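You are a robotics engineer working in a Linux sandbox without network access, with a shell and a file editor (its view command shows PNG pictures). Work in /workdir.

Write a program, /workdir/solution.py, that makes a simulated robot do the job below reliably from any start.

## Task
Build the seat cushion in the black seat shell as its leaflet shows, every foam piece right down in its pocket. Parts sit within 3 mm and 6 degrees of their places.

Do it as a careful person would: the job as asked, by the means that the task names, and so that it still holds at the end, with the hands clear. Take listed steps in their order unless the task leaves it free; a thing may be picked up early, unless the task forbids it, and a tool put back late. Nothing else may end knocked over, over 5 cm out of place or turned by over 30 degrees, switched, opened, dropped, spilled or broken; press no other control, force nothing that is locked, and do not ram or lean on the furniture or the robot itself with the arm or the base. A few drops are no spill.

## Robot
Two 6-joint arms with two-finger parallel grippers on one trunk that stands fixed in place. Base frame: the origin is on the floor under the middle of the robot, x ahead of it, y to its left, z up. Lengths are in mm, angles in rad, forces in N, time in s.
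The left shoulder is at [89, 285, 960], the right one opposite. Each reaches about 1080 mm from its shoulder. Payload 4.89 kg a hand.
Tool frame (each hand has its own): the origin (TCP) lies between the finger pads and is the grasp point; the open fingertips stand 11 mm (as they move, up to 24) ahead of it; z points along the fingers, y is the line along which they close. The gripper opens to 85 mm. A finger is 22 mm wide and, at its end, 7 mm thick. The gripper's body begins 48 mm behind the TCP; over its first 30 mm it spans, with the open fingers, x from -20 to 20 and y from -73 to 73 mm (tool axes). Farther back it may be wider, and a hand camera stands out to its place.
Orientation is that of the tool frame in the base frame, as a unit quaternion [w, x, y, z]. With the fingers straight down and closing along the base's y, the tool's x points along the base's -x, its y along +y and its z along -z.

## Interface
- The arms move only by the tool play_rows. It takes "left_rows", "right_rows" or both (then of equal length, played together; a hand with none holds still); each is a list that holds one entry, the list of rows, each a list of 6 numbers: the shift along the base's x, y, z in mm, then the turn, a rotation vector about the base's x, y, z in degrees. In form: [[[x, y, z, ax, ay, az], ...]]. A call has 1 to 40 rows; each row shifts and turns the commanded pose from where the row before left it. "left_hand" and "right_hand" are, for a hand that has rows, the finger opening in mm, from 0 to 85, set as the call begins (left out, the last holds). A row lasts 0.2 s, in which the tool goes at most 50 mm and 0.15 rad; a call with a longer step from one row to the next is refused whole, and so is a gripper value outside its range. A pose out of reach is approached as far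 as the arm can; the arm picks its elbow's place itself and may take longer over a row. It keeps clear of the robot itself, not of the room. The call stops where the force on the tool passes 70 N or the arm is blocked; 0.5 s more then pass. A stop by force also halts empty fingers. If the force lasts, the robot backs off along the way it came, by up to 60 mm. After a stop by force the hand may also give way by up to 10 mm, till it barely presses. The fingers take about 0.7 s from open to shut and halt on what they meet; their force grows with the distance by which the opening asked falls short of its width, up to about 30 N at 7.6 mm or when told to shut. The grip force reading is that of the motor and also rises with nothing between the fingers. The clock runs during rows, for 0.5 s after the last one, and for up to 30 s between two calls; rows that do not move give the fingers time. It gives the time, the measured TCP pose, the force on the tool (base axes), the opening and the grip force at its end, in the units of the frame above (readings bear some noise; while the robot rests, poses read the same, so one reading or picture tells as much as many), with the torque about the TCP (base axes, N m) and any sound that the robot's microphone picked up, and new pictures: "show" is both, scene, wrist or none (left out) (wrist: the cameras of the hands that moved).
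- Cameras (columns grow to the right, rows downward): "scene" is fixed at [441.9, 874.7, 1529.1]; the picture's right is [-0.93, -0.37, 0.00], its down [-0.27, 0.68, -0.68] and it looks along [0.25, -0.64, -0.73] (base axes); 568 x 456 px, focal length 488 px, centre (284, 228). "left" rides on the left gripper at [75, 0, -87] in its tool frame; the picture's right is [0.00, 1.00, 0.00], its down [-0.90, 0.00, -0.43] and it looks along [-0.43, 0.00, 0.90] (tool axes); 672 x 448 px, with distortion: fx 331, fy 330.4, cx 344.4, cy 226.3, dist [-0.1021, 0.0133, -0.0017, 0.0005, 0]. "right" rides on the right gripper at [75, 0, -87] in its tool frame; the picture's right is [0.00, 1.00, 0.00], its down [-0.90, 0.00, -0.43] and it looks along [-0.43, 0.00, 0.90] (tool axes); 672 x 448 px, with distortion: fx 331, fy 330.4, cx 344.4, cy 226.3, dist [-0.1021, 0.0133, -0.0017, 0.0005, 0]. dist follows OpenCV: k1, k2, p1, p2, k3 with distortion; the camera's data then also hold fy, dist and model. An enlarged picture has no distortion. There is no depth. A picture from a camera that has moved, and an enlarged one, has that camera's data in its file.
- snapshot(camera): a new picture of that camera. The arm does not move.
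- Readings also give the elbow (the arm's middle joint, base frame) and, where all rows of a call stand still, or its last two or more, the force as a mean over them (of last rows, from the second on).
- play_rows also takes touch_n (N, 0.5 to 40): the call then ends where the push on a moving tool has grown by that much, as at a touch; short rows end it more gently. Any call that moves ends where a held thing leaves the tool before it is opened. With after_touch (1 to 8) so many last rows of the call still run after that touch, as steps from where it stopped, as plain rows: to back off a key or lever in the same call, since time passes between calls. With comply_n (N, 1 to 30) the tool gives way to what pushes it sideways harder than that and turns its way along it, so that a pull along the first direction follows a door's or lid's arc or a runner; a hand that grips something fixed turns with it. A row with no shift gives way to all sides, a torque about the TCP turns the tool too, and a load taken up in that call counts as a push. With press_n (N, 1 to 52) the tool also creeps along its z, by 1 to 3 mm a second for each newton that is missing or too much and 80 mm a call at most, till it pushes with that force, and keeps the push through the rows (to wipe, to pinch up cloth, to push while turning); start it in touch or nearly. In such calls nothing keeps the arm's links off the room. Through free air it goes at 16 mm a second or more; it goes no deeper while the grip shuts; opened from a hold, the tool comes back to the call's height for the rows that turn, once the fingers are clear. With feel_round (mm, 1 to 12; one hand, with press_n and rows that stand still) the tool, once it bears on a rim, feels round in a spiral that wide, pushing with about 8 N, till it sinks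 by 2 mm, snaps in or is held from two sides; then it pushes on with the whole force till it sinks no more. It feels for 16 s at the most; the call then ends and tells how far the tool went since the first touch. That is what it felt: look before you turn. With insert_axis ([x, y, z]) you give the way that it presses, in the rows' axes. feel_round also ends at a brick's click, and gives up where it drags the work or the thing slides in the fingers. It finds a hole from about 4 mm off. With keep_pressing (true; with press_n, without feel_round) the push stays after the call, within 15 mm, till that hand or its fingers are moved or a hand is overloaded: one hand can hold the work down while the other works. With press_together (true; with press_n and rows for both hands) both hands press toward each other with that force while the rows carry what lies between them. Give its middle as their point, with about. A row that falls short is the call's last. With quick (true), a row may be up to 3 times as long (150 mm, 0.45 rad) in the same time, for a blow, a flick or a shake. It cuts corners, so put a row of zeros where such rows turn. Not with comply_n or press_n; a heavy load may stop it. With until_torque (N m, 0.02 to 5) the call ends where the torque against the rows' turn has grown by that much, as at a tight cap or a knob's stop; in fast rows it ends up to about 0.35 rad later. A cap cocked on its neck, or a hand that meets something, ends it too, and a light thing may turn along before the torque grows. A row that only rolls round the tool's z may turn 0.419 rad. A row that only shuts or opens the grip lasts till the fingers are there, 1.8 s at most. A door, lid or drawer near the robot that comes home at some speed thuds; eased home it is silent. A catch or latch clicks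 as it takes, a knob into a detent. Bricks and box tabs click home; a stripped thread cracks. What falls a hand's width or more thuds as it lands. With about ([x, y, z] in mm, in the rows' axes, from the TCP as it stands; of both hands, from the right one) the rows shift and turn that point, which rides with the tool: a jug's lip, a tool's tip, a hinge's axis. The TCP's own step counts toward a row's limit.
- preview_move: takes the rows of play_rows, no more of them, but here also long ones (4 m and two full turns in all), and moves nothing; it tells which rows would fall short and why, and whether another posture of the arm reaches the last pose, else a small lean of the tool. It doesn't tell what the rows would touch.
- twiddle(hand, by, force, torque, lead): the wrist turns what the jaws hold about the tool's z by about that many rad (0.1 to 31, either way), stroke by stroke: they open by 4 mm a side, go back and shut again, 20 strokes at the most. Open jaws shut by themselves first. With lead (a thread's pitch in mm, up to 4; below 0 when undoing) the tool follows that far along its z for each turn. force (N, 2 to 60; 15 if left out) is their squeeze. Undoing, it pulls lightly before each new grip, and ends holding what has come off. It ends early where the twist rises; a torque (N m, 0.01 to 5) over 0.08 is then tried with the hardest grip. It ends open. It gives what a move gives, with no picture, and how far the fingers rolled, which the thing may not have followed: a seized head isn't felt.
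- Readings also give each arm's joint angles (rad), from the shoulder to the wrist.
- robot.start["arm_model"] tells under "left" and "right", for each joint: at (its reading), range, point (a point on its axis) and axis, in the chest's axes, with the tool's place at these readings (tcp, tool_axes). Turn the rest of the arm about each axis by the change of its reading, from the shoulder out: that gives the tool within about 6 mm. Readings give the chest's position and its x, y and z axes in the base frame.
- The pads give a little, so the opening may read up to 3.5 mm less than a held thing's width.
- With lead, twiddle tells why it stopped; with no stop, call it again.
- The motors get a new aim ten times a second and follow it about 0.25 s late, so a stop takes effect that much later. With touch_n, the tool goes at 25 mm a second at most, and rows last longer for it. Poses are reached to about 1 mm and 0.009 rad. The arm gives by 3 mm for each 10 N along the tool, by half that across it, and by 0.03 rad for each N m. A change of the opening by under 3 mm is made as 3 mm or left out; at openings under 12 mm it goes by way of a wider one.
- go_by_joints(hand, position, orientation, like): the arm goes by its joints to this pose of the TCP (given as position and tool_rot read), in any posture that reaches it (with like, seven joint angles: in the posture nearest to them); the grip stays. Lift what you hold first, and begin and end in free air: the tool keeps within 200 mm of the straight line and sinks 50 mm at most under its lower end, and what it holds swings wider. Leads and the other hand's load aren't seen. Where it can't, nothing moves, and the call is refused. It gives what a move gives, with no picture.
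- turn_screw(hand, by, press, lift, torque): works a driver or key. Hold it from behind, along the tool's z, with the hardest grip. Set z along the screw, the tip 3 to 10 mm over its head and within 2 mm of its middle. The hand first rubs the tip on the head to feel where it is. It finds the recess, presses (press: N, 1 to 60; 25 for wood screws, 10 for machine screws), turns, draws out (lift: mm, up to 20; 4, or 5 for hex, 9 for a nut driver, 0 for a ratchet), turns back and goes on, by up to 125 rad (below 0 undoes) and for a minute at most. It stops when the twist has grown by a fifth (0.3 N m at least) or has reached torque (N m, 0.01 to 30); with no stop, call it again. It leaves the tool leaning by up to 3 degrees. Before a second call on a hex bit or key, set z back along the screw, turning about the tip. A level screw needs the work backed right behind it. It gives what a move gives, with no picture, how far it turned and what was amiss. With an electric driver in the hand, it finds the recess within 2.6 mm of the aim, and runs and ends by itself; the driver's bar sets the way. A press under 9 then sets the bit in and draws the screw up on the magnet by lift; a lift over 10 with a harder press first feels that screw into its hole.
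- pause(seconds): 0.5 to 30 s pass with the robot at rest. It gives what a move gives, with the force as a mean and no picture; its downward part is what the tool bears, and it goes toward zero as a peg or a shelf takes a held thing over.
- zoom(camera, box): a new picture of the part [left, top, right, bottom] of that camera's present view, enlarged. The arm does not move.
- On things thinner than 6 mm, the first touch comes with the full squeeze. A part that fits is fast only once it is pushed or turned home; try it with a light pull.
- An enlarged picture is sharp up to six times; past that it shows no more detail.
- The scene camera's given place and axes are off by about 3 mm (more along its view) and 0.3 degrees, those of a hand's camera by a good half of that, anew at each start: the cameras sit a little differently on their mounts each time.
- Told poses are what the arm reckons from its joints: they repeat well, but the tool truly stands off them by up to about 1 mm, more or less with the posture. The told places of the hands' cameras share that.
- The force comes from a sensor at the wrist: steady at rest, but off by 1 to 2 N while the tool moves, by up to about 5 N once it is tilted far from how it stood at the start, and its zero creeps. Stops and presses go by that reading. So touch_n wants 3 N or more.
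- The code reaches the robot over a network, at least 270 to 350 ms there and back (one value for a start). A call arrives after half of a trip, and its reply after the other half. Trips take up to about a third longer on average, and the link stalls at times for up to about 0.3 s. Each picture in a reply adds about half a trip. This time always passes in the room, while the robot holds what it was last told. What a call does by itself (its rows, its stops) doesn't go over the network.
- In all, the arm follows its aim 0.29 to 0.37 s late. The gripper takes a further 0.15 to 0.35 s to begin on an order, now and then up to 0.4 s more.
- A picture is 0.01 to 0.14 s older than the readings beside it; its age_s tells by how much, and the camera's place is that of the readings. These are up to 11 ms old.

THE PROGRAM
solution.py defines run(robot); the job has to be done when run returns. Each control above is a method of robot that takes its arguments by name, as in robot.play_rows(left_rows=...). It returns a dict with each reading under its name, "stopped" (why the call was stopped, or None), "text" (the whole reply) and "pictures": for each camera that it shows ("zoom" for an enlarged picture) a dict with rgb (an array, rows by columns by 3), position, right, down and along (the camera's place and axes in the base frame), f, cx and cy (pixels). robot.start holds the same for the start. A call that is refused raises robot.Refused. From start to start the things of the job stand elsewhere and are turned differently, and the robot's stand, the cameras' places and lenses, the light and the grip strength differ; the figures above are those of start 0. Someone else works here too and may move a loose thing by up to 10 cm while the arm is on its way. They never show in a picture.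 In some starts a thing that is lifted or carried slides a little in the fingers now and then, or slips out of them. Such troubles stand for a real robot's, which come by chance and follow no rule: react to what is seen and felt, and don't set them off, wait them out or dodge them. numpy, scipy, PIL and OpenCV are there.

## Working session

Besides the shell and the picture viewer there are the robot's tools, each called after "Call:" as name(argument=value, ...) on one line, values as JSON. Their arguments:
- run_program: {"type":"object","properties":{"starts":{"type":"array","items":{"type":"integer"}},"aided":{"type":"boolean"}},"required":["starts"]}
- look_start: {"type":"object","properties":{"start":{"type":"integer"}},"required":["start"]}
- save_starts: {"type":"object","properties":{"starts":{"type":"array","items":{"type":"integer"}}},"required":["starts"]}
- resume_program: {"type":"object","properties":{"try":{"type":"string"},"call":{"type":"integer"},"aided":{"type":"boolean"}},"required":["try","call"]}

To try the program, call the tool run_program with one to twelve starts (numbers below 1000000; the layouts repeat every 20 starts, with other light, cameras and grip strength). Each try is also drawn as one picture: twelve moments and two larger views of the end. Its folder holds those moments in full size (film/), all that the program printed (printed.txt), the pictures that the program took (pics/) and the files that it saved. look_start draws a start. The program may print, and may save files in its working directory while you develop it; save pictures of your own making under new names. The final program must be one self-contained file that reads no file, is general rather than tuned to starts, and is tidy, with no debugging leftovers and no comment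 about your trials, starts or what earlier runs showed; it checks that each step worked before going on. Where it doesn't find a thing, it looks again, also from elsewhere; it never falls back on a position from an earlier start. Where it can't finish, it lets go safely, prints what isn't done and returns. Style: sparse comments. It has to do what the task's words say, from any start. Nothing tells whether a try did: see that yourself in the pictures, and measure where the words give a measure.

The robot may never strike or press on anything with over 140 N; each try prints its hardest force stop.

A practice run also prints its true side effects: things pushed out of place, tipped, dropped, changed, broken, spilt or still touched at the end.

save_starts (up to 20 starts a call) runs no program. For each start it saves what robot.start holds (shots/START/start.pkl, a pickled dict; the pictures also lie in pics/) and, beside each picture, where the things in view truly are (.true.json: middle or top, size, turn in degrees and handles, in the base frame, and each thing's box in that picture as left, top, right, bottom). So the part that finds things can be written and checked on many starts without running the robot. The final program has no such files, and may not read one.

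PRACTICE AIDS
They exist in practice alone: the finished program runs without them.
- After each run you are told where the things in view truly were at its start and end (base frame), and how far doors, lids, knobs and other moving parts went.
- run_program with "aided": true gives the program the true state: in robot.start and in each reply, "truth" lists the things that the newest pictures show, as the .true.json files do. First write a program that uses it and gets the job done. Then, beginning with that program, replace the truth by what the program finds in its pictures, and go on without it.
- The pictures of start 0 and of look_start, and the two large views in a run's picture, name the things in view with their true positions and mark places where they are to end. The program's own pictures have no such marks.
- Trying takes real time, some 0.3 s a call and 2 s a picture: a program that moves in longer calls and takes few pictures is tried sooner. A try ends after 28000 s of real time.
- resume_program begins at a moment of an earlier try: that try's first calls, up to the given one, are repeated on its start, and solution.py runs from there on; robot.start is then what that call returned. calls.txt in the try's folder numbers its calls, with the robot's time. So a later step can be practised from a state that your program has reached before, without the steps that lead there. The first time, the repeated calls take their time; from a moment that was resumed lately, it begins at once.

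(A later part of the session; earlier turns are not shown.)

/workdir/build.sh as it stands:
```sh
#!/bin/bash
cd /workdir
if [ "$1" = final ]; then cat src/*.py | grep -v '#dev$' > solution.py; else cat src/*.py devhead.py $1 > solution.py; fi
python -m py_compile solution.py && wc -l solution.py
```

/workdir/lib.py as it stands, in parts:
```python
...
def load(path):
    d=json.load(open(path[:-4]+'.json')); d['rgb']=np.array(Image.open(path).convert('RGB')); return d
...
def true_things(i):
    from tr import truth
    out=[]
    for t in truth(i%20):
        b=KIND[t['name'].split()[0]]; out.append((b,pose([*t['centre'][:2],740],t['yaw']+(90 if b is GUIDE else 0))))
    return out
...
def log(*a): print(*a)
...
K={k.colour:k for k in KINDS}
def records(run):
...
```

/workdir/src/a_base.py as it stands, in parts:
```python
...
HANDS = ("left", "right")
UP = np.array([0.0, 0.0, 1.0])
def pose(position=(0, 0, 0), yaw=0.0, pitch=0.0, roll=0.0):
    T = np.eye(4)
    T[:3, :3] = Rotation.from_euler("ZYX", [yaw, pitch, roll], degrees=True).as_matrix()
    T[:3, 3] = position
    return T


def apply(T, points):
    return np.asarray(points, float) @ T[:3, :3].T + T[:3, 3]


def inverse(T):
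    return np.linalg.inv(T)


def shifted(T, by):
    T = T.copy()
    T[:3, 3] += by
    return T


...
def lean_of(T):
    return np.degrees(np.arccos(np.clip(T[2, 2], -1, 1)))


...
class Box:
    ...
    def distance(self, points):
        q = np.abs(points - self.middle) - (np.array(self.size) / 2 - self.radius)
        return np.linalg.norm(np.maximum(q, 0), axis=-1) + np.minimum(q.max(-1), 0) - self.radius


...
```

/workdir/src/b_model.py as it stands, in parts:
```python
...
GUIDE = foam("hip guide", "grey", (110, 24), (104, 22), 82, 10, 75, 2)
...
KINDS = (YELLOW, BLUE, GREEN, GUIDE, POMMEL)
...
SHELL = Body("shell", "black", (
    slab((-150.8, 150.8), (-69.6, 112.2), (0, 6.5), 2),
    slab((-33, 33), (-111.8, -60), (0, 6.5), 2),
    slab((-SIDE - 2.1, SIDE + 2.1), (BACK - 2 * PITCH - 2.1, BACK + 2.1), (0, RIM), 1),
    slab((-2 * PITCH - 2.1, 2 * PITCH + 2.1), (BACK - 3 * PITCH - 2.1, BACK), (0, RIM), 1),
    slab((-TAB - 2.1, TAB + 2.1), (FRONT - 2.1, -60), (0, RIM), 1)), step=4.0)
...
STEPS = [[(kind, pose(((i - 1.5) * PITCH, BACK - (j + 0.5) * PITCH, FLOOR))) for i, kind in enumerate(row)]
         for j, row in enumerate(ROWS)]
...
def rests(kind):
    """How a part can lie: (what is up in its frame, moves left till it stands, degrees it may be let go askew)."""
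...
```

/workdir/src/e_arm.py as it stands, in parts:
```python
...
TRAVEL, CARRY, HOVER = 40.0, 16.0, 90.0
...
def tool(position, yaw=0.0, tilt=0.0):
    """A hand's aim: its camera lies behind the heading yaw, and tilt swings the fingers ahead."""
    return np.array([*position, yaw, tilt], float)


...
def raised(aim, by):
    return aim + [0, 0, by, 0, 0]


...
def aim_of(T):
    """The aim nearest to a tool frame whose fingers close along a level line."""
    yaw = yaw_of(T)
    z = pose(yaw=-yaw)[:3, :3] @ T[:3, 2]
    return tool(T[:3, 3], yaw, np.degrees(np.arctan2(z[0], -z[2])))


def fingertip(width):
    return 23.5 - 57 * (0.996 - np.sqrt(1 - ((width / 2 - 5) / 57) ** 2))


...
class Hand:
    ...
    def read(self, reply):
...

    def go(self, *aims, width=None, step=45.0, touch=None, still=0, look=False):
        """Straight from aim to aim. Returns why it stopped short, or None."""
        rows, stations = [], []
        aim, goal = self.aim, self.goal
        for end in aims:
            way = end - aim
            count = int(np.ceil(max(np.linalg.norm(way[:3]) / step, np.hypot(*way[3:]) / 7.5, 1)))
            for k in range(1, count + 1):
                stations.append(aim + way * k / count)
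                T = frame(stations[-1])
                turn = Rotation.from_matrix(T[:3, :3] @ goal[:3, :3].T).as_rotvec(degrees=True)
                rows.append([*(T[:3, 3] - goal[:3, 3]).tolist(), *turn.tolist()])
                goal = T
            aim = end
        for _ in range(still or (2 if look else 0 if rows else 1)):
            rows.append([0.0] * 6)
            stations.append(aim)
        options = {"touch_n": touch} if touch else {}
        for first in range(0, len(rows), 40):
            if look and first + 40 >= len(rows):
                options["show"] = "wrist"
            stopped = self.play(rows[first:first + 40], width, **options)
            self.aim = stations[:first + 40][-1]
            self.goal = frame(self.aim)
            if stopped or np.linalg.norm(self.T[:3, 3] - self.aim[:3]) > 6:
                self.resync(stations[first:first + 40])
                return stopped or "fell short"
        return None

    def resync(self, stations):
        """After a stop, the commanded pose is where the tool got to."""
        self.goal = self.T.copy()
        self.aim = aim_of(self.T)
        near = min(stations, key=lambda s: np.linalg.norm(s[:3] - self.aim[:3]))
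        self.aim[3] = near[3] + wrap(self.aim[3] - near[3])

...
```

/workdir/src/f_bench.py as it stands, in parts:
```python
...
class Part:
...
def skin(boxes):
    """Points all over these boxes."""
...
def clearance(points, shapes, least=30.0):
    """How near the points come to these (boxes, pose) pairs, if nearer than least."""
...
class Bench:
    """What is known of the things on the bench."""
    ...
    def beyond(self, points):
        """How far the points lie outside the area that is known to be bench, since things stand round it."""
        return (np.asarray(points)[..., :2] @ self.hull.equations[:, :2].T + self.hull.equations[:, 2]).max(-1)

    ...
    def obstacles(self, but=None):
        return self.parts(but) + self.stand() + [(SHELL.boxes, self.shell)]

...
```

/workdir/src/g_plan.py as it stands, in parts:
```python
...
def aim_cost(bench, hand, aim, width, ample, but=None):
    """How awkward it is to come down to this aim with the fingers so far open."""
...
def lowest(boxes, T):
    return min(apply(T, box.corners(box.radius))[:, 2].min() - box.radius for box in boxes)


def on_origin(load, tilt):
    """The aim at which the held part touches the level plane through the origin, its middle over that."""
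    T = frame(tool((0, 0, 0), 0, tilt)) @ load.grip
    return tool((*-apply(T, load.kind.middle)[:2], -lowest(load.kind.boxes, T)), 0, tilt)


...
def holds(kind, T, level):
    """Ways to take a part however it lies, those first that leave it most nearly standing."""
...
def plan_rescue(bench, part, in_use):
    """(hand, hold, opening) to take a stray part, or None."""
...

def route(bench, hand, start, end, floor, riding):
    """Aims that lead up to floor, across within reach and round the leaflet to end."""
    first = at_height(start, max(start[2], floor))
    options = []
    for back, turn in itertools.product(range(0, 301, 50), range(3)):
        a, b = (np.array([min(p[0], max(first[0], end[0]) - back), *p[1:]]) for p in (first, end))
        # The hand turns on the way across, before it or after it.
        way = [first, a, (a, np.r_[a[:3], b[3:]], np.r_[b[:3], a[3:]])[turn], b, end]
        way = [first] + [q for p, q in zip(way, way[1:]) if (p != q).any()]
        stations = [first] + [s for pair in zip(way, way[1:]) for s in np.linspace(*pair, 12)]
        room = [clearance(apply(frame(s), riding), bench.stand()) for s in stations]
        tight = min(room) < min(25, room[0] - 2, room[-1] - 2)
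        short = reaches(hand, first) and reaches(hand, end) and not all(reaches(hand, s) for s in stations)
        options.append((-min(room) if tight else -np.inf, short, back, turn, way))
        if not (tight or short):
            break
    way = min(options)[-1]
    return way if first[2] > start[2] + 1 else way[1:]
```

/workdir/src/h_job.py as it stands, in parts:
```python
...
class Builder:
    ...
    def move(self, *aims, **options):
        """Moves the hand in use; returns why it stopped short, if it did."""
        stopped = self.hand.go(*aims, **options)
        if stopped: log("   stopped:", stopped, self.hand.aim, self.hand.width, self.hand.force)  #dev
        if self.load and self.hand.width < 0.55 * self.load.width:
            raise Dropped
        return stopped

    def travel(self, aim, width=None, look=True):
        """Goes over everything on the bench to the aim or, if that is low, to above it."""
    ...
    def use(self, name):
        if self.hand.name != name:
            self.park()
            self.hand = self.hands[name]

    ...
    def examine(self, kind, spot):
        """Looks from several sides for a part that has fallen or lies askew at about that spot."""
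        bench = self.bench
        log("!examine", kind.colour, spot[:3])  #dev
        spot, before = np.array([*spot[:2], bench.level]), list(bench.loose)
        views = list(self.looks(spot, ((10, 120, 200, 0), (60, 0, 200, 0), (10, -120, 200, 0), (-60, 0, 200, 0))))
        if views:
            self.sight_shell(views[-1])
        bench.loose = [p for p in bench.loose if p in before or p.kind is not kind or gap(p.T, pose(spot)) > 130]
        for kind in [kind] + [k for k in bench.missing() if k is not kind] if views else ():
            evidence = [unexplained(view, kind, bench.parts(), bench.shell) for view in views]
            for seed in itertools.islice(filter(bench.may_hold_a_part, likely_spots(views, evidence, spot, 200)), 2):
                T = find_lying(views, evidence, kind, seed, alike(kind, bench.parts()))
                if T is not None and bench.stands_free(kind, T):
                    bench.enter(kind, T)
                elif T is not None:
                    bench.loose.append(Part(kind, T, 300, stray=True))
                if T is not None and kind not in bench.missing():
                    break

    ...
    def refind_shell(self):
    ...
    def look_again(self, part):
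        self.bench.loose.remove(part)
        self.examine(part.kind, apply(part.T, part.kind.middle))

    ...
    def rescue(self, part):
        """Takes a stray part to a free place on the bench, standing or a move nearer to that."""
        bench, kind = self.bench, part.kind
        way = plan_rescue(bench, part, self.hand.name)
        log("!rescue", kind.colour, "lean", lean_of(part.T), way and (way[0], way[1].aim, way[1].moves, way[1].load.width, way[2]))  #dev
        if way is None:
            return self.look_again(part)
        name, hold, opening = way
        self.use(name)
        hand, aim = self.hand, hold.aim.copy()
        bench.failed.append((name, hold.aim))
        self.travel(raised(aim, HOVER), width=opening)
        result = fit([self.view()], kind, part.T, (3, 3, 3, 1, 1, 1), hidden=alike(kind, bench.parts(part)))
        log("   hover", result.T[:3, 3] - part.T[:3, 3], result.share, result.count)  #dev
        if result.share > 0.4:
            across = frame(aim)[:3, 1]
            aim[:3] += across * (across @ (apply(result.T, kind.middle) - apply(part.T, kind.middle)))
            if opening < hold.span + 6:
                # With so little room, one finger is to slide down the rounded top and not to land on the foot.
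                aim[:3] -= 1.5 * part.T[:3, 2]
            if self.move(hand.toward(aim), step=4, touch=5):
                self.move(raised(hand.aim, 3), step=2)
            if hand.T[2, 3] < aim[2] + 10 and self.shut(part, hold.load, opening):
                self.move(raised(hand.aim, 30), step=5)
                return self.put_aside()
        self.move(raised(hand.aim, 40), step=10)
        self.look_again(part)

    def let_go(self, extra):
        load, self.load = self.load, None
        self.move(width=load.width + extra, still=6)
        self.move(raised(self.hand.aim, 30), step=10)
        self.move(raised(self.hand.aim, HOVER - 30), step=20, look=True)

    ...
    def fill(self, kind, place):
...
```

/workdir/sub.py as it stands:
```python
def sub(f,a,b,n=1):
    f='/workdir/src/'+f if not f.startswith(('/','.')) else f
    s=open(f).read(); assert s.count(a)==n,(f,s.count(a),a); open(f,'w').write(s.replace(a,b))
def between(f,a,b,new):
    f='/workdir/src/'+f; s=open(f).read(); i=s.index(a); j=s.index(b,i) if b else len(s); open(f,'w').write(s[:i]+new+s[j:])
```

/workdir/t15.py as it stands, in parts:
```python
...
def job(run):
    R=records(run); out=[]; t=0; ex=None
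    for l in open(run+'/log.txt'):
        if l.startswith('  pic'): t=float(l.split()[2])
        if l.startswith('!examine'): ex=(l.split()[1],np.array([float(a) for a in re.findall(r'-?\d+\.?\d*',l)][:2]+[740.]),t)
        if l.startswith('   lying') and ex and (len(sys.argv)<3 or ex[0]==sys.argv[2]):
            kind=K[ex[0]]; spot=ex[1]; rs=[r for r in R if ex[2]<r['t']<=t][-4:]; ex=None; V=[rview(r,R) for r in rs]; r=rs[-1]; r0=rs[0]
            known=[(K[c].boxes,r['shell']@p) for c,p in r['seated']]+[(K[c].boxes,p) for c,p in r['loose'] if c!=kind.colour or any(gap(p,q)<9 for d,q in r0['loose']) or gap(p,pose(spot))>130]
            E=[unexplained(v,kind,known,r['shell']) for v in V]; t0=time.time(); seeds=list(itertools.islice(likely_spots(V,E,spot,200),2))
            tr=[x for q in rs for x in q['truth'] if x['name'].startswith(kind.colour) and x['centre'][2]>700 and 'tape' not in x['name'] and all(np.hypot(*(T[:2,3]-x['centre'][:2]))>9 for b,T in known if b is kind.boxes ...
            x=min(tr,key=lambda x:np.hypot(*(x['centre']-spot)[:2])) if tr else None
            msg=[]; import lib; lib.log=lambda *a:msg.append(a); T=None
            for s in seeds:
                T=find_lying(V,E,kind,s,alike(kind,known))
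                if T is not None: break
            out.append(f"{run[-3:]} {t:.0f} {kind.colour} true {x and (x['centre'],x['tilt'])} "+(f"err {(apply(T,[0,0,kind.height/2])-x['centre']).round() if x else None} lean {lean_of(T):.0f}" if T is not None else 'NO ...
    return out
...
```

View /workdir/view/a.png

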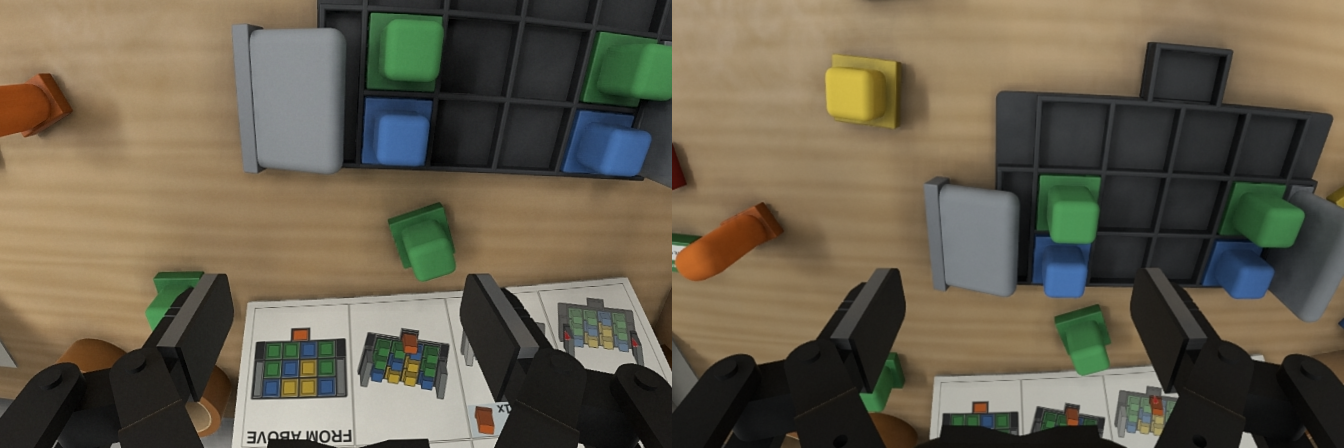

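```bash
cd /workdir && cp -r src src_018 && python - <<'E'
from sub import *
sub('g_plan.py','''def route(bench''','''def plan_drag(bench, part):
    """(hand, aim on its top, shift) to draw a lying part over the bench to where it has more room, or None."""
    points, middle = apply(part.T, skin(part.kind.boxes)), apply(part.T, part.kind.middle)
    top = points[np.hypot(*(points - middle)[:, :2].T) < 12, 2].max()
    fallen, others = np.minimum(points, [np.inf, np.inf, bench.level + 10]), bench.obstacles(part)
    tightest, farthest = min(clearance(points, others), 4) - 1.5, max(bench.beyond(points).max(), 30)
    options = []
    for far, heading in itertools.product((40, 70, 100, 130), range(0, 360, 30)):
        shift = apply(pose(yaw=heading), [far, 0, 0])
        room = clearance(fallen + shift, others, 40)
        if room < 8 or bench.beyond(points + shift).max() > farthest \\
                or any(clearance(points + share * shift, others) < tightest for share in np.linspace(0, 1, far // 5)):
            continue
        for hand, yaw in itertools.product(HANDS, (0, -60, 60)):
            aim = tool((*middle[:2], top + fingertip(0)), yaw)
            cost = sum(aim_cost(bench, hand, aim + [*share * shift, 0, 0], 0, 5, part) for share in (0, 0.5, 1))
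            options.append((cost + far / 10 - room / 2, hand, aim, shift))
    cost, *way = min(options, key=lambda option: option[0], default=(np.inf,))
    return way if cost < np.inf else None


def route(bench''')
sub('h_job.py','''        if way is None:
            return self.look_again(part)
        name, hold, opening = way
''','''        if way is None:
            self.drag(part)
            return self.look_again(part)
        name, hold, opening = way
''')
sub('h_job.py','''    def let_go(self, extra):
''','''    def drag(self, part):
        """Draws a lying part that the fingers can't get round into the open, with their tips on its top."""
        way = plan_drag(self.bench, part) if lean_of(part.T) > 45 else None
        log("!drag", way)  #dev
        if way is None:
            return
        name, aim, shift = way
        self.use(name)
        self.bench.failed.append((name, aim))
        if self.travel(raised(aim, HOVER), width=0, look=False):
            self.move(raised(aim, 20), step=15)
            if self.move(raised(aim, -8), step=2, touch=3) and abs(self.hand.T[2, 3] - aim[2]) < 9:
                self.move(self.hand.aim + [*shift, 0, 0], step=4, press=4)
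                log("   dragged", aim_of(self.hand.T) - aim, self.hand.force)  #dev
                part.T = shifted(part.T, shift)
            self.move(raised(self.hand.aim, 40), step=10)

    def let_go(self, extra):
''')
sub('e_arm.py','''touch=None, still=0, look=False):''','''touch=None, press=None, still=0, look=False):''')
sub('e_arm.py','''        options = {"touch_n": touch} if touch else {}
''','''        options = {"touch_n": touch} if touch else {"press_n": press} if press else {}
''')
sub('e_arm.py','''            if stopped or np.linalg.norm(self.T[:3, 3] - self.aim[:3]) > 6:
                self.resync(stations[first:first + 40])
                return stopped or "fell short"
        return None
''','''            if stopped or np.linalg.norm(self.T[:3, 3] - self.aim[:3]) > 6:
                self.resync(stations[first:first + 40])
                return stopped or "fell short"
        if press:
            self.resync(stations)
        return None
''')
E
cat > hres.py <<'E'
def _build(self):
    R = _pickle.load(open('/workdir/runs/' + RUN + '/rec.pkl', 'rb')) if False else REC
    r = REC; K = {k.colour: k for k in KINDS}; seq = list(itertools.chain(*STEPS))
    B = self.bench = Bench(np.array(r['shell']), np.array(r['leaflet']), np.array(r['middle']))
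    B.hull = ConvexHull(np.array(r['hull']))
    B.seated = [seq[k] for k in r['seated']]
    B.loose = [Part(K[c], np.array(T), 300) for c, T in r['loose']]
    B.bare[:] = np.min([b.distance(apply(inverse(B.shell), B.grid + [0, 0, 3])) for b in SHELL.boxes], 0) > 0
    self.hand = self.hands[r['hand']]
    for h in HANDS: self.hands[h].mount_error, self.hands[h].sightings = r['err'][h], 1
    self.examine(K[r['kind']], np.array(r['spot']))
    self.fill(*seq[r['next']])
Builder.build = _build
E
sed -i '2d' hres.py
cat > mkres.py <<'E'
from lib import *
import sys
run,t,colour,x,y,nxt=sys.argv[1:]; R=records('runs/'+run); r=min(R,key=lambda r:abs(r['t']-float(t))); seq=sum(STEPS,[])
n=re.findall(r'-?\d+\.?\d*',open(f'runs/{run}/log.txt').readline().split('[')[2]); v=np.array(n,float)
L=np.eye(4); L[:3,3]=v[:3]; L[:3,:3]=Rotation.from_rotvec(v[3:],degrees=True).as_matrix()
TT=true_things(int(run.split('start')[1]))
d=dict(shell=r['shell'].tolist(),leaflet=L.tolist(),middle=r['shell'][:3,3].tolist(),hull=[T[:2,3].tolist() for _,T in TT],
  seated=[next(k for k,(_,q) in enumerate(seq) if np.allclose(p,q)) for _,p in r['seated']],loose=[(c,T.tolist()) for c,T in r['loose']],hand=r['hand'],
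  err={h:float([0]+[q['err'] for q in R if q['hand']==h and q['t']<=r['t']][-1:])[-1] if 0 else float(([0]+[q['err'] for q in R if q['hand']==h and q['t']<=r['t']])[-1]) for h in HANDS},kind=colour,spot=[float(x),float(y),740],next=int(nxt))
open('hrec.py','w').write('REC = '+repr(d)+'\n')
E
python mkres.py 017_start223 385 grey 807 20 13 && ./build.sh "hrec.py hres.py"
```

```text
1861 solution.py
```

Call:
resume_program(try="017_start223", call=137)

```text
start 223: the program ran to its end; ended at 811 s after 121 calls; force stops 0; side effects: none; picture: runs/019_start223/film.png
truly, at the start (base frame, mm): black seat shell middle [729.0, 160.0, 748.0], turned -90.0 degrees; green foam cell middle [598.0, 444.0, 768.0], turned 14.0 degrees; blue foam cell middle [917.0, 285.0, 765.0], turned -33.0 degrees; green foam cell middle [933.0, 136.0, 768.0], turned -160.0 degrees; green foam cell middle [886.0, 393.0, 768.0], turned -8.0 degrees; green foam cell middle [584.0, -33.0, 768.0], turned -178.0 degrees; yellow foam cell middle [777.0, 410.0, 762.0], turned 129.0 degrees; blue foam cell middle [685.0, 400.0, 765.0], turned 143.0 degrees; green foam cell middle [1004.0, -111.0, 768.0], turned 2.0 degrees; blue foam cell middle [934.0, 508.0, 765.0], turned -118.0 degrees; yellow foam cell middle [681.0, -60.0, 762.0], turned 81.0 degrees; yellow foam cell middle [679.0, 503.0, 762.0], turned -106.0 degrees; blue foam cell middle [850.0, 545.0, 765.0], turned 79.0 degrees; grey hip guide middle [636.0, -206.0, 781.0], turned -75.0 degrees; grey hip guide middle [821.0, -59.0, 781.0], turned 58.0 degrees; orange knee pommel middle [804.0, -207.0, 782.0], turned 111.0 degrees
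truly, at the end (base frame, mm): black seat shell middle [757.0, 193.0, 748.0], turned -92.0 degrees; green foam cell middle [775.0, 106.0, 774.0], turned -2.0 degrees; blue foam cell middle [834.0, 104.0, 771.0], turned -2.0 degrees; green foam cell middle [933.0, 136.0, 768.0], turned -160.0 degrees; green foam cell middle [781.0, 280.0, 774.0], turned -2.0 degrees; yellow foam cell middle [777.0, 410.0, 762.0], turned 129.0 degrees; blue foam cell middle [839.0, 278.0, 771.0], turned 178.0 degrees; green foam cell middle [1004.0, -111.0, 768.0], turned 2.0 degrees; blue foam cell middle [934.0, 508.0, 765.0], turned -118.0 degrees; yellow foam cell middle [681.0, -60.0, 762.0], turned 81.0 degrees; yellow foam cell middle [679.0, 503.0, 762.0], turned -106.0 degrees; blue foam cell middle [850.0, 545.0, 765.0], turned 79.0 degrees; grey hip guide middle [811.0, 323.0, 787.0], turned -92.0 degrees; grey hip guide middle [802.0, 60.0, 787.0], turned -92.0 degrees; orange knee pommel middle [804.0, -207.0, 782.0], turned 111.0 degrees; cushion leaflet middle [1097.0, 173.0, 873.0], turned -86.0 degrees
```

```bash
cd /workdir && grep -v "^  pic\|   shell\|   load" runs/019_start223/log.txt | cut -c1-190 | head -60
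```

```text
!examine grey [807.  20. 740.]
   lying grey [795.64  20.47 767.31] [807.61 -15.02 747.73   2.59 107.81 143.32] lean 73.91 0.76 404 0.99
!rescue grey lean 73.91 None
!drag ['left', array([808.71,  20.42, 796.26,   0.  ,   0.  ]), array([ -0., -70.,   0.])]
   stopped: stopped in row 13 (left hand): touch [808.1   20.1  796.7    0.34   0.  ] 0.0 [-0.2  0.2  1.1]
   stopped: fell short [808.3  -50.1  785.6    0.34   0.  ] 0.0 [0.1 1.9 3.8]
   dragged [ -0.41 -70.52 -10.66   0.34   0.  ] [0.1 1.9 3.8]
!examine grey [808.71 -49.58 757.95]
   lying grey [797.17 -32.9  765.54] [808.97 -69.57 747.97 -90.78   1.3    0.16] lean 90.79 0.82 435 0.99
!rescue grey lean 90.79 ('right', array([809.49, -28.58, 753.4 ,  -0.72,   0.  ]), 2, 82, 85)
   hover [-0.74 -1.06  0.6 ] 0.87 150
   shut 81.8 40.4
   stopped: stopped in row 32 (right hand): touch [ 669.4  -179.2   754.2   -29.8     1.09] 81.8 [-0.6  0.   0. ]
   set down -3.09 [ 666.89 -180.45  757.29  -30.      0.92] True
!examine grey [ 664.92 -184.05  751.29]
   lying grey [ 667.21 -185.27  766.43] [ 645.77 -214.69  751.22   31.93  113.19  109.17] lean 92.49 0.86 477 0.98
!rescue grey lean 92.49 ('right', array([ 666.22, -179.2 ,  755.44,  -29.95,    0.  ]), 2, 82, 85)
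   hover [1.03 1.78 0.09] 0.89 154
   shut 81.8 40.5
   stopped: stopped in row 31 (right hand): touch [854.3  -71.2  755.6    0.11   1.6 ] 81.8 [-1.2  0.1  1.2]
   set down -1.69 [854.76 -69.95 757.29   0.     1.55] True
!examine grey [854.92 -74.05 751.29]
   lying grey [846.82 -72.24 765.04] [ 855.49 -109.94  748.63   -0.5  -128.53 -125.41] lean 91.41 0.74 386 0.99
!rescue grey lean 91.41 ('right', array([855.43, -68.96, 753.63,   0.08,   0.  ]), 2, 82, 85)
   hover [-0.24 -0.95  1.12] 0.83 143
   shut 81.8 40.4
   stopped: stopped in row 32 (right hand): touch [607.    99.7  754.1   -0.46   0.12] 81.8 [-0.7  0.9  0.9]
   set down -3.19 [604.87 100.05 757.29   0.     0.52] True
!examine grey [604.92  95.95 751.29]
   lying grey [593.54  95.9  765.6 ] [ 603.98   58.48  751.92   -3.57 -130.3  -122.08] lean 93.74 0.83 455 0.99
!rescue grey lean 93.74 ('right', array([604.37,  99.39, 755.24,  -0.54,   0.  ]), 2, 82, 85)
   hover [ 0.89 -0.19 -1.88] 0.87 150
   shut 81.8 40.8
   stopped: stopped in row 31 (right hand): touch [817.5  -58.9  759.6  -29.91   2.86] 81.8 [-1.2  0.5  1.2]
   set down 2.31 [816.74 -60.37 757.29 -30.     2.6 ] True
!examine grey [814.92 -64.05 751.29]
   lying grey [825.21 -69.84 762.19] [798.3  -94.08 751.15 -90.08  27.6  -20.83] lean 93.5 0.72 400 0.99
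!rescue grey lean 93.5 ('right', array([790.94, -42.17, 757.42, -30.63,  30.  ]), 1, 82, 85)
   hover [ 0.86 -0.72 -0.91] 0.87 159
   shut 82.5 40.7
   stopped: stopped in row 28 (right hand): touch [ 640.3  -160.2   831.8    -0.2   -56.46] 82.5 [0.5 1.1 1.2]
   set down 4.26 [ 641.72 -159.95  827.54    0.    -56.56] True
!examine grey [ 634.92 -164.05  794.29]
   lying grey [ 635.99 -162.23  799.3 ] [ 635.07 -201.02  794.56  -71.91   70.82   68.94] lean 92.61 0.93 586 0.93
!rescue grey lean 92.61 ('right', array([ 634.15, -148.5 ,  806.48,  -88.94,   40.  ]), 0, 22, np.float64(52.18965510214367))
   hover [ 4.13  0.02 -1.62] 0.51 79
   shut 24.4 40.0
   stopped: stopped in row 34 (right hand): touch [820.9  -74.   803.3  -59.95 -42.8 ] 24.4 [-1.1 -0.8  0.1]
   set down 1.15 [820.66 -73.99 802.15 -60.   -42.61] False
plan hip guide ('right', array([808.83, -53.02, 814.29, -60.21,   0.  ]), True, np.float64(0.9))
   low [-0.9   0.22 -1.2   0.    0.   -0.33] 0.82 145
   shut 22.1 40.6
   stopped: stopped in row 11 (right hand): touch [799.3   60.5  820.1   -1.6    0.12] 22.1 [-0.7  1.1  0.9]
   depth [-0.18  0.31 -0.8   0.28 -0.19] [-0.7  1.1  0.9]
   seat grey [-0.19 -0.56 -0.8  -0.32  0.55  0.22] 1.0 114 True
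```

```bash
cd /workdir && python - <<'E'
from lib import *
def settled(kind, T, level):
    for up, *_ in rests(kind):
        turn = Rotation.align_vectors([UP], [T[:3, :3] @ up])[0]
        if turn.magnitude() < np.radians(5) and abs(lowest(kind.boxes, T) - level) < 4:
            middle = apply(T, kind.middle)
            R = np.eye(4); R[:3,:3] = turn.as_matrix()
            T = pose(middle) @ R @ pose(-middle) @ T
            return shifted(T, (level - lowest(kind.boxes, T)) * UP)
    return T
exec(open('hrec.py').read()); r=REC; seq=sum(STEPS,[])
for v in ([808.97,-69.57,747.97,-90.78,1.3,0.16],[645.77,-214.69,751.22,31.93,113.19,109.17],[855.49,-109.94,748.63,-0.5,-128.53,-125.41],[603.98,58.48,751.92,-3.57,-130.3,-122.08],[798.3,-94.08,751.15,-90.08,27.6,-20.83]):
    T=np.eye(4); T[:3,3]=v[:3]; T[:3,:3]=Rotation.from_rotvec(v[3:],degrees=True).as_matrix()
    B=Bench(np.array(r['shell']), np.array(r['leaflet']), np.array(r['middle'])); B.hull=ConvexHull(np.array(r['hull'])); B.seated=[seq[k] for k in r['seated']]
    B.loose=[Part(K[c], np.array(t), 300) for c,t in r['loose']]; B.bare[:]=np.min([b.distance(apply(inverse(B.shell), B.grid + [0, 0, 3])) for b in SHELL.boxes], 0) > 0
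    for U in (T,settled(GUIDE,T,B.level)):
        p=Part(GUIDE,U,300,True); B.loose.append(p); H=[h for h in holds(GUIDE,U,B.level) if h.moves<2]
        w=plan_rescue(B,p,'right'); B.loose.pop()
        print(round(lowest(GUIDE.boxes,U)-B.level,1),U[2,:3],len(H),sorted({(round(h.aim[3]),round(h.aim[4])) for h in H}),'->',w and (w[0],w[1].aim.round(),w[1].moves))
E
```

```text
-4.3 [-0.02 -1.   -0.01] 1 [(179, -60)] -> ('right', array([809., -29., 753.,  -1.,   0.]), 2)
-4.3 [-0.02 -1.   -0.01] 1 [(179, -60)] -> ('right', array([809., -29., 753.,  -1.,   0.]), 2)
-3.3 [ 0.03  1.   -0.04] 5 [(-30, -60), (-30, 30), (150, -60), (150, -50)] -> ('right', array([ 666., -179.,  755.,  -30.,    0.]), 2)
0.0 [-0.    1.   -0.02] 8 [(-30, -60), (-30, 40), (150, -60), (150, 40)] -> ('right', array([ 651., -170.,  758.,  150.,   40.]), 1)
-3.8 [ 0.01  1.   -0.02] 0 [] -> ('right', array([855., -69., 754.,   0.,   0.]), 2)
0.0 [-0.    1.   -0.02] 8 [(-180, -60), (-180, 40), (0, -60), (0, 40)] -> ('right', array([873., -69., 758.,   0.,  40.]), 1)
-5.0 [ 0.05  1.   -0.07] 8 [(-1, -60), (-1, 30), (179, -60), (179, -50)] -> ('right', array([604.,  99., 755.,  -1.,   0.]), 2)
-5.0 [ 0.05  1.   -0.07] 8 [(-1, -60), (-1, 30), (179, -60), (179, -50)] -> ('right', array([604.,  99., 755.,  -1.,   0.]), 2)
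-6.1 [-0.06 -1.   -0.06] 7 [(-31, -60), (-31, 30), (149, -60), (149, -50), (149, 40)] -> ('right', array([791., -42., 757., -31.,  30.]), 1)
-6.1 [-0.06 -1.   -0.06] 7 [(-31, -60), (-31, 30), (149, -60), (149, -50), (149, 40)] -> ('right', array([791., -42., 757., -31.,  30.]), 1)
```

```bash
cd /workdir && python - <<'E'
from sub import *
sub('g_plan.py','''def on_origin(load, tilt):
''','''def settled(kind, T, level):
    """The pose made true, if it is nearly one in which the part lies on the bench."""
    middle, turn = pose(apply(T, kind.middle)), np.eye(4)
    for up, moves, _ in rests(kind):
        turn[:3, :3] = Rotation.align_vectors([UP], [T[:3, :3] @ up])[0].as_matrix()
        true = middle @ turn @ inverse(middle) @ T
        over = lowest(kind.boxes, true) - level
        if moves and lean_of(turn) < 6 and over < 3:
            return shifted(true, -over * UP)
    return T


def on_origin(load, tilt):
''')
sub('h_job.py','''bench.loose.append(Part(kind, T, 300, stray=True))''','''bench.loose.append(Part(kind, settled(kind, T, bench.level), 300, stray=True))''')
sub('g_plan.py','''    points, middle = apply(part.T, skin(part.kind.boxes)), apply(part.T, part.kind.middle)
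    top = points[np.hypot(*(points - middle)[:, :2].T) < 12, 2].max()
''','''    points, normal = apply(part.T, skin(part.kind.boxes)), max(part.T[:3, :3].T, key=lambda axis: abs(axis[2]))
    # A part that leans on something is pressed on its low side.
    spot = apply(part.T, part.kind.middle) + np.clip(60 * normal * normal[2], -15, 15)
    top = points[np.hypot(*(points - spot)[:, :2].T) < 12, 2].max()
''')
sub('g_plan.py','''tool((*middle[:2], top + fingertip(0)), yaw)''','''tool((*spot[:2], top + fingertip(0)), yaw)''')
sub('h_job.py','''            self.move(raised(self.hand.aim, 40), step=10)

    def let_go''','''            self.move(raised(self.hand.aim, 40), step=10)
            self.refind_shell()

    def let_go''')
E
./build.sh "hrec.py hres.py"
```

```text
1876 solution.py
```

Call:
resume_program(try="017_start223", call=137)

```text
start 223: the program ran to its end; ended at 594 s after 58 calls; force stops 0; side effects: none; picture: runs/020_start223/film.png
truly, at the start (base frame, mm): black seat shell middle [729.0, 160.0, 748.0], turned -90.0 degrees; green foam cell middle [598.0, 444.0, 768.0], turned 14.0 degrees; blue foam cell middle [917.0, 285.0, 765.0], turned -33.0 degrees; green foam cell middle [933.0, 136.0, 768.0], turned -160.0 degrees; green foam cell middle [886.0, 393.0, 768.0], turned -8.0 degrees; green foam cell middle [584.0, -33.0, 768.0], turned -178.0 degrees; yellow foam cell middle [777.0, 410.0, 762.0], turned 129.0 degrees; blue foam cell middle [685.0, 400.0, 765.0], turned 143.0 degrees; green foam cell middle [1004.0, -111.0, 768.0], turned 2.0 degrees; blue foam cell middle [934.0, 508.0, 765.0], turned -118.0 degrees; yellow foam cell middle [681.0, -60.0, 762.0], turned 81.0 degrees; yellow foam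 cell middle [679.0, 503.0, 762.0], turned -106.0 degrees; blue foam cell middle [850.0, 545.0, 765.0], turned 79.0 degrees; grey hip guide middle [636.0, -206.0, 781.0], turned -75.0 degrees; grey hip guide middle [821.0, -59.0, 781.0], turned 58.0 degrees; orange knee pommel middle [804.0, -207.0, 782.0], turned 111.0 degrees
truly, at the end (base frame, mm): black seat shell middle [757.0, 193.0, 748.0], turned -92.0 degrees; green foam cell middle [775.0, 106.0, 774.0], turned -2.0 degrees; blue foam cell middle [834.0, 104.0, 771.0], turned -2.0 degrees; green foam cell middle [933.0, 136.0, 768.0], turned -160.0 degrees; green foam cell middle [781.0, 280.0, 774.0], turned -2.0 degrees; green foam cell middle [584.0, -33.0, 768.0], turned -178.0 degrees; yellow foam cell middle [777.0, 410.0, 762.0], turned 129.0 degrees; blue foam cell middle [839.0, 278.0, 771.0], turned 178.0 degrees; green foam cell middle [1004.0, -111.0, 768.0], turned 2.0 degrees; blue foam cell middle [934.0, 508.0, 765.0], turned -118.0 degrees; yellow foam cell middle [681.0, -60.0, 762.0], turned 81.0 degrees; yellow foam cell middle [679.0, 503.0, 762.0], turned -106.0 degrees; blue foam cell middle [850.0, 545.0, 765.0], turned 79.0 degrees; grey hip guide middle [811.0, 323.0, 787.0], turned -92.0 degrees; grey hip guide middle [802.0, 61.0, 787.0], turned -92.0 degrees; orange knee pommel middle [804.0, -207.0, 782.0], turned 111.0 degrees
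```

```bash
cd /workdir && grep -v "^  pic\|   shell\|   load" runs/020_start223/log.txt | cut -c1-190 | head -60
```

```text
!examine grey [807.  20. 740.]
   lying grey [795.67  20.53 767.25] [807.63 -15.16 748.03 -74.62   1.78  -0.94] lean 74.64 0.77 414 0.99
!rescue grey lean 74.64 None
!drag ['right', array([809.13,   5.4 , 790.14,   0.  ,   0.  ]), array([ -0., -70.,   0.])]
   stopped: stopped in row 10 (right hand): touch [810.1    5.3  793.3    0.34   0.12] 0.0 [-0.6  0.7  0.6]
   dragged [  0.77 -69.5   -2.74   0.34   0.11] [-0.4  2.1  5. ]
refind [753.45 193.29 739.29  -0.    -0.   -91.91] [754.64 195.86 739.8    0.06   0.04 -91.81] 0.92 414
!examine grey [808.82 -49.6  757.8 ]
   lying grey [797.82 -42.78 765.64] [807.9  -80.04 748.52 -91.56   1.89  -0.45] lean 91.58 0.85 455 0.99
!rescue grey lean 90.99 ('right', array([784.37, -38.43, 757.41,  -1.49,  30.  ]), 1, 82, 85)
   hover [ 0.4  -0.73 -2.7 ] 0.91 172
   shut 81.8 40.3
   stopped: stopped in row 29 (right hand): touch [ 641.7  -160.9   821.1     0.02  -60.1 ] 81.8 [-0.1  1.   1.3]
   set down 2.22 [ 641.51 -159.95  818.88    0.    -60.  ] True
!examine grey [ 634.92 -164.05  794.29]
   lying grey [ 635.39 -158.94  799.32] [ 633.49 -197.48  794.61  -70.83  -71.3   -67.5 ] lean 92.57 0.88 561 0.93
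!rescue grey lean 92.96 ('right', array([ 632.97, -144.96,  806.63,  -89.44,   40.  ]), 0, 22, np.float64(52.000000000000114))
   hover [ 4.1  -0.02 -1.93] 0.57 90
   shut 24.4 40.5
   stopped: stopped in row 35 (right hand): touch [821.   -73.5  803.1  -59.89 -43.08] 24.4 [ 0.2 -0.7  0.9]
   set down 1.02 [820.7  -74.06 802.08 -60.   -42.96] False
plan hip guide ('right', array([810.73, -55.1 , 814.29, -58.98,   0.  ]), True, np.float64(0.87))
   low [-1.18  0.01 -1.44  0.    0.   -0.27] 0.83 145
   shut 22.1 40.9
   stopped: stopped in row 11 (right hand): touch [800.2   60.6  820.5   -2.18   0.11] 22.1 [-0.6  0.5  1.1]
   depth [-0.3   0.53 -0.87 -0.29 -0.18] [-0.6  0.5  1.1]
   seat grey [-0.35 -0.16 -1.21 -0.16  0.47 -0.28] 1.0 112 True
   stopped: fell short [799.8   60.2  992.7   -2.18   0.45] 30.7 [-0.3  0.5  0.2]
```

```bash
cd /workdir && ./build.sh
```

```text
1863 solution.py
```

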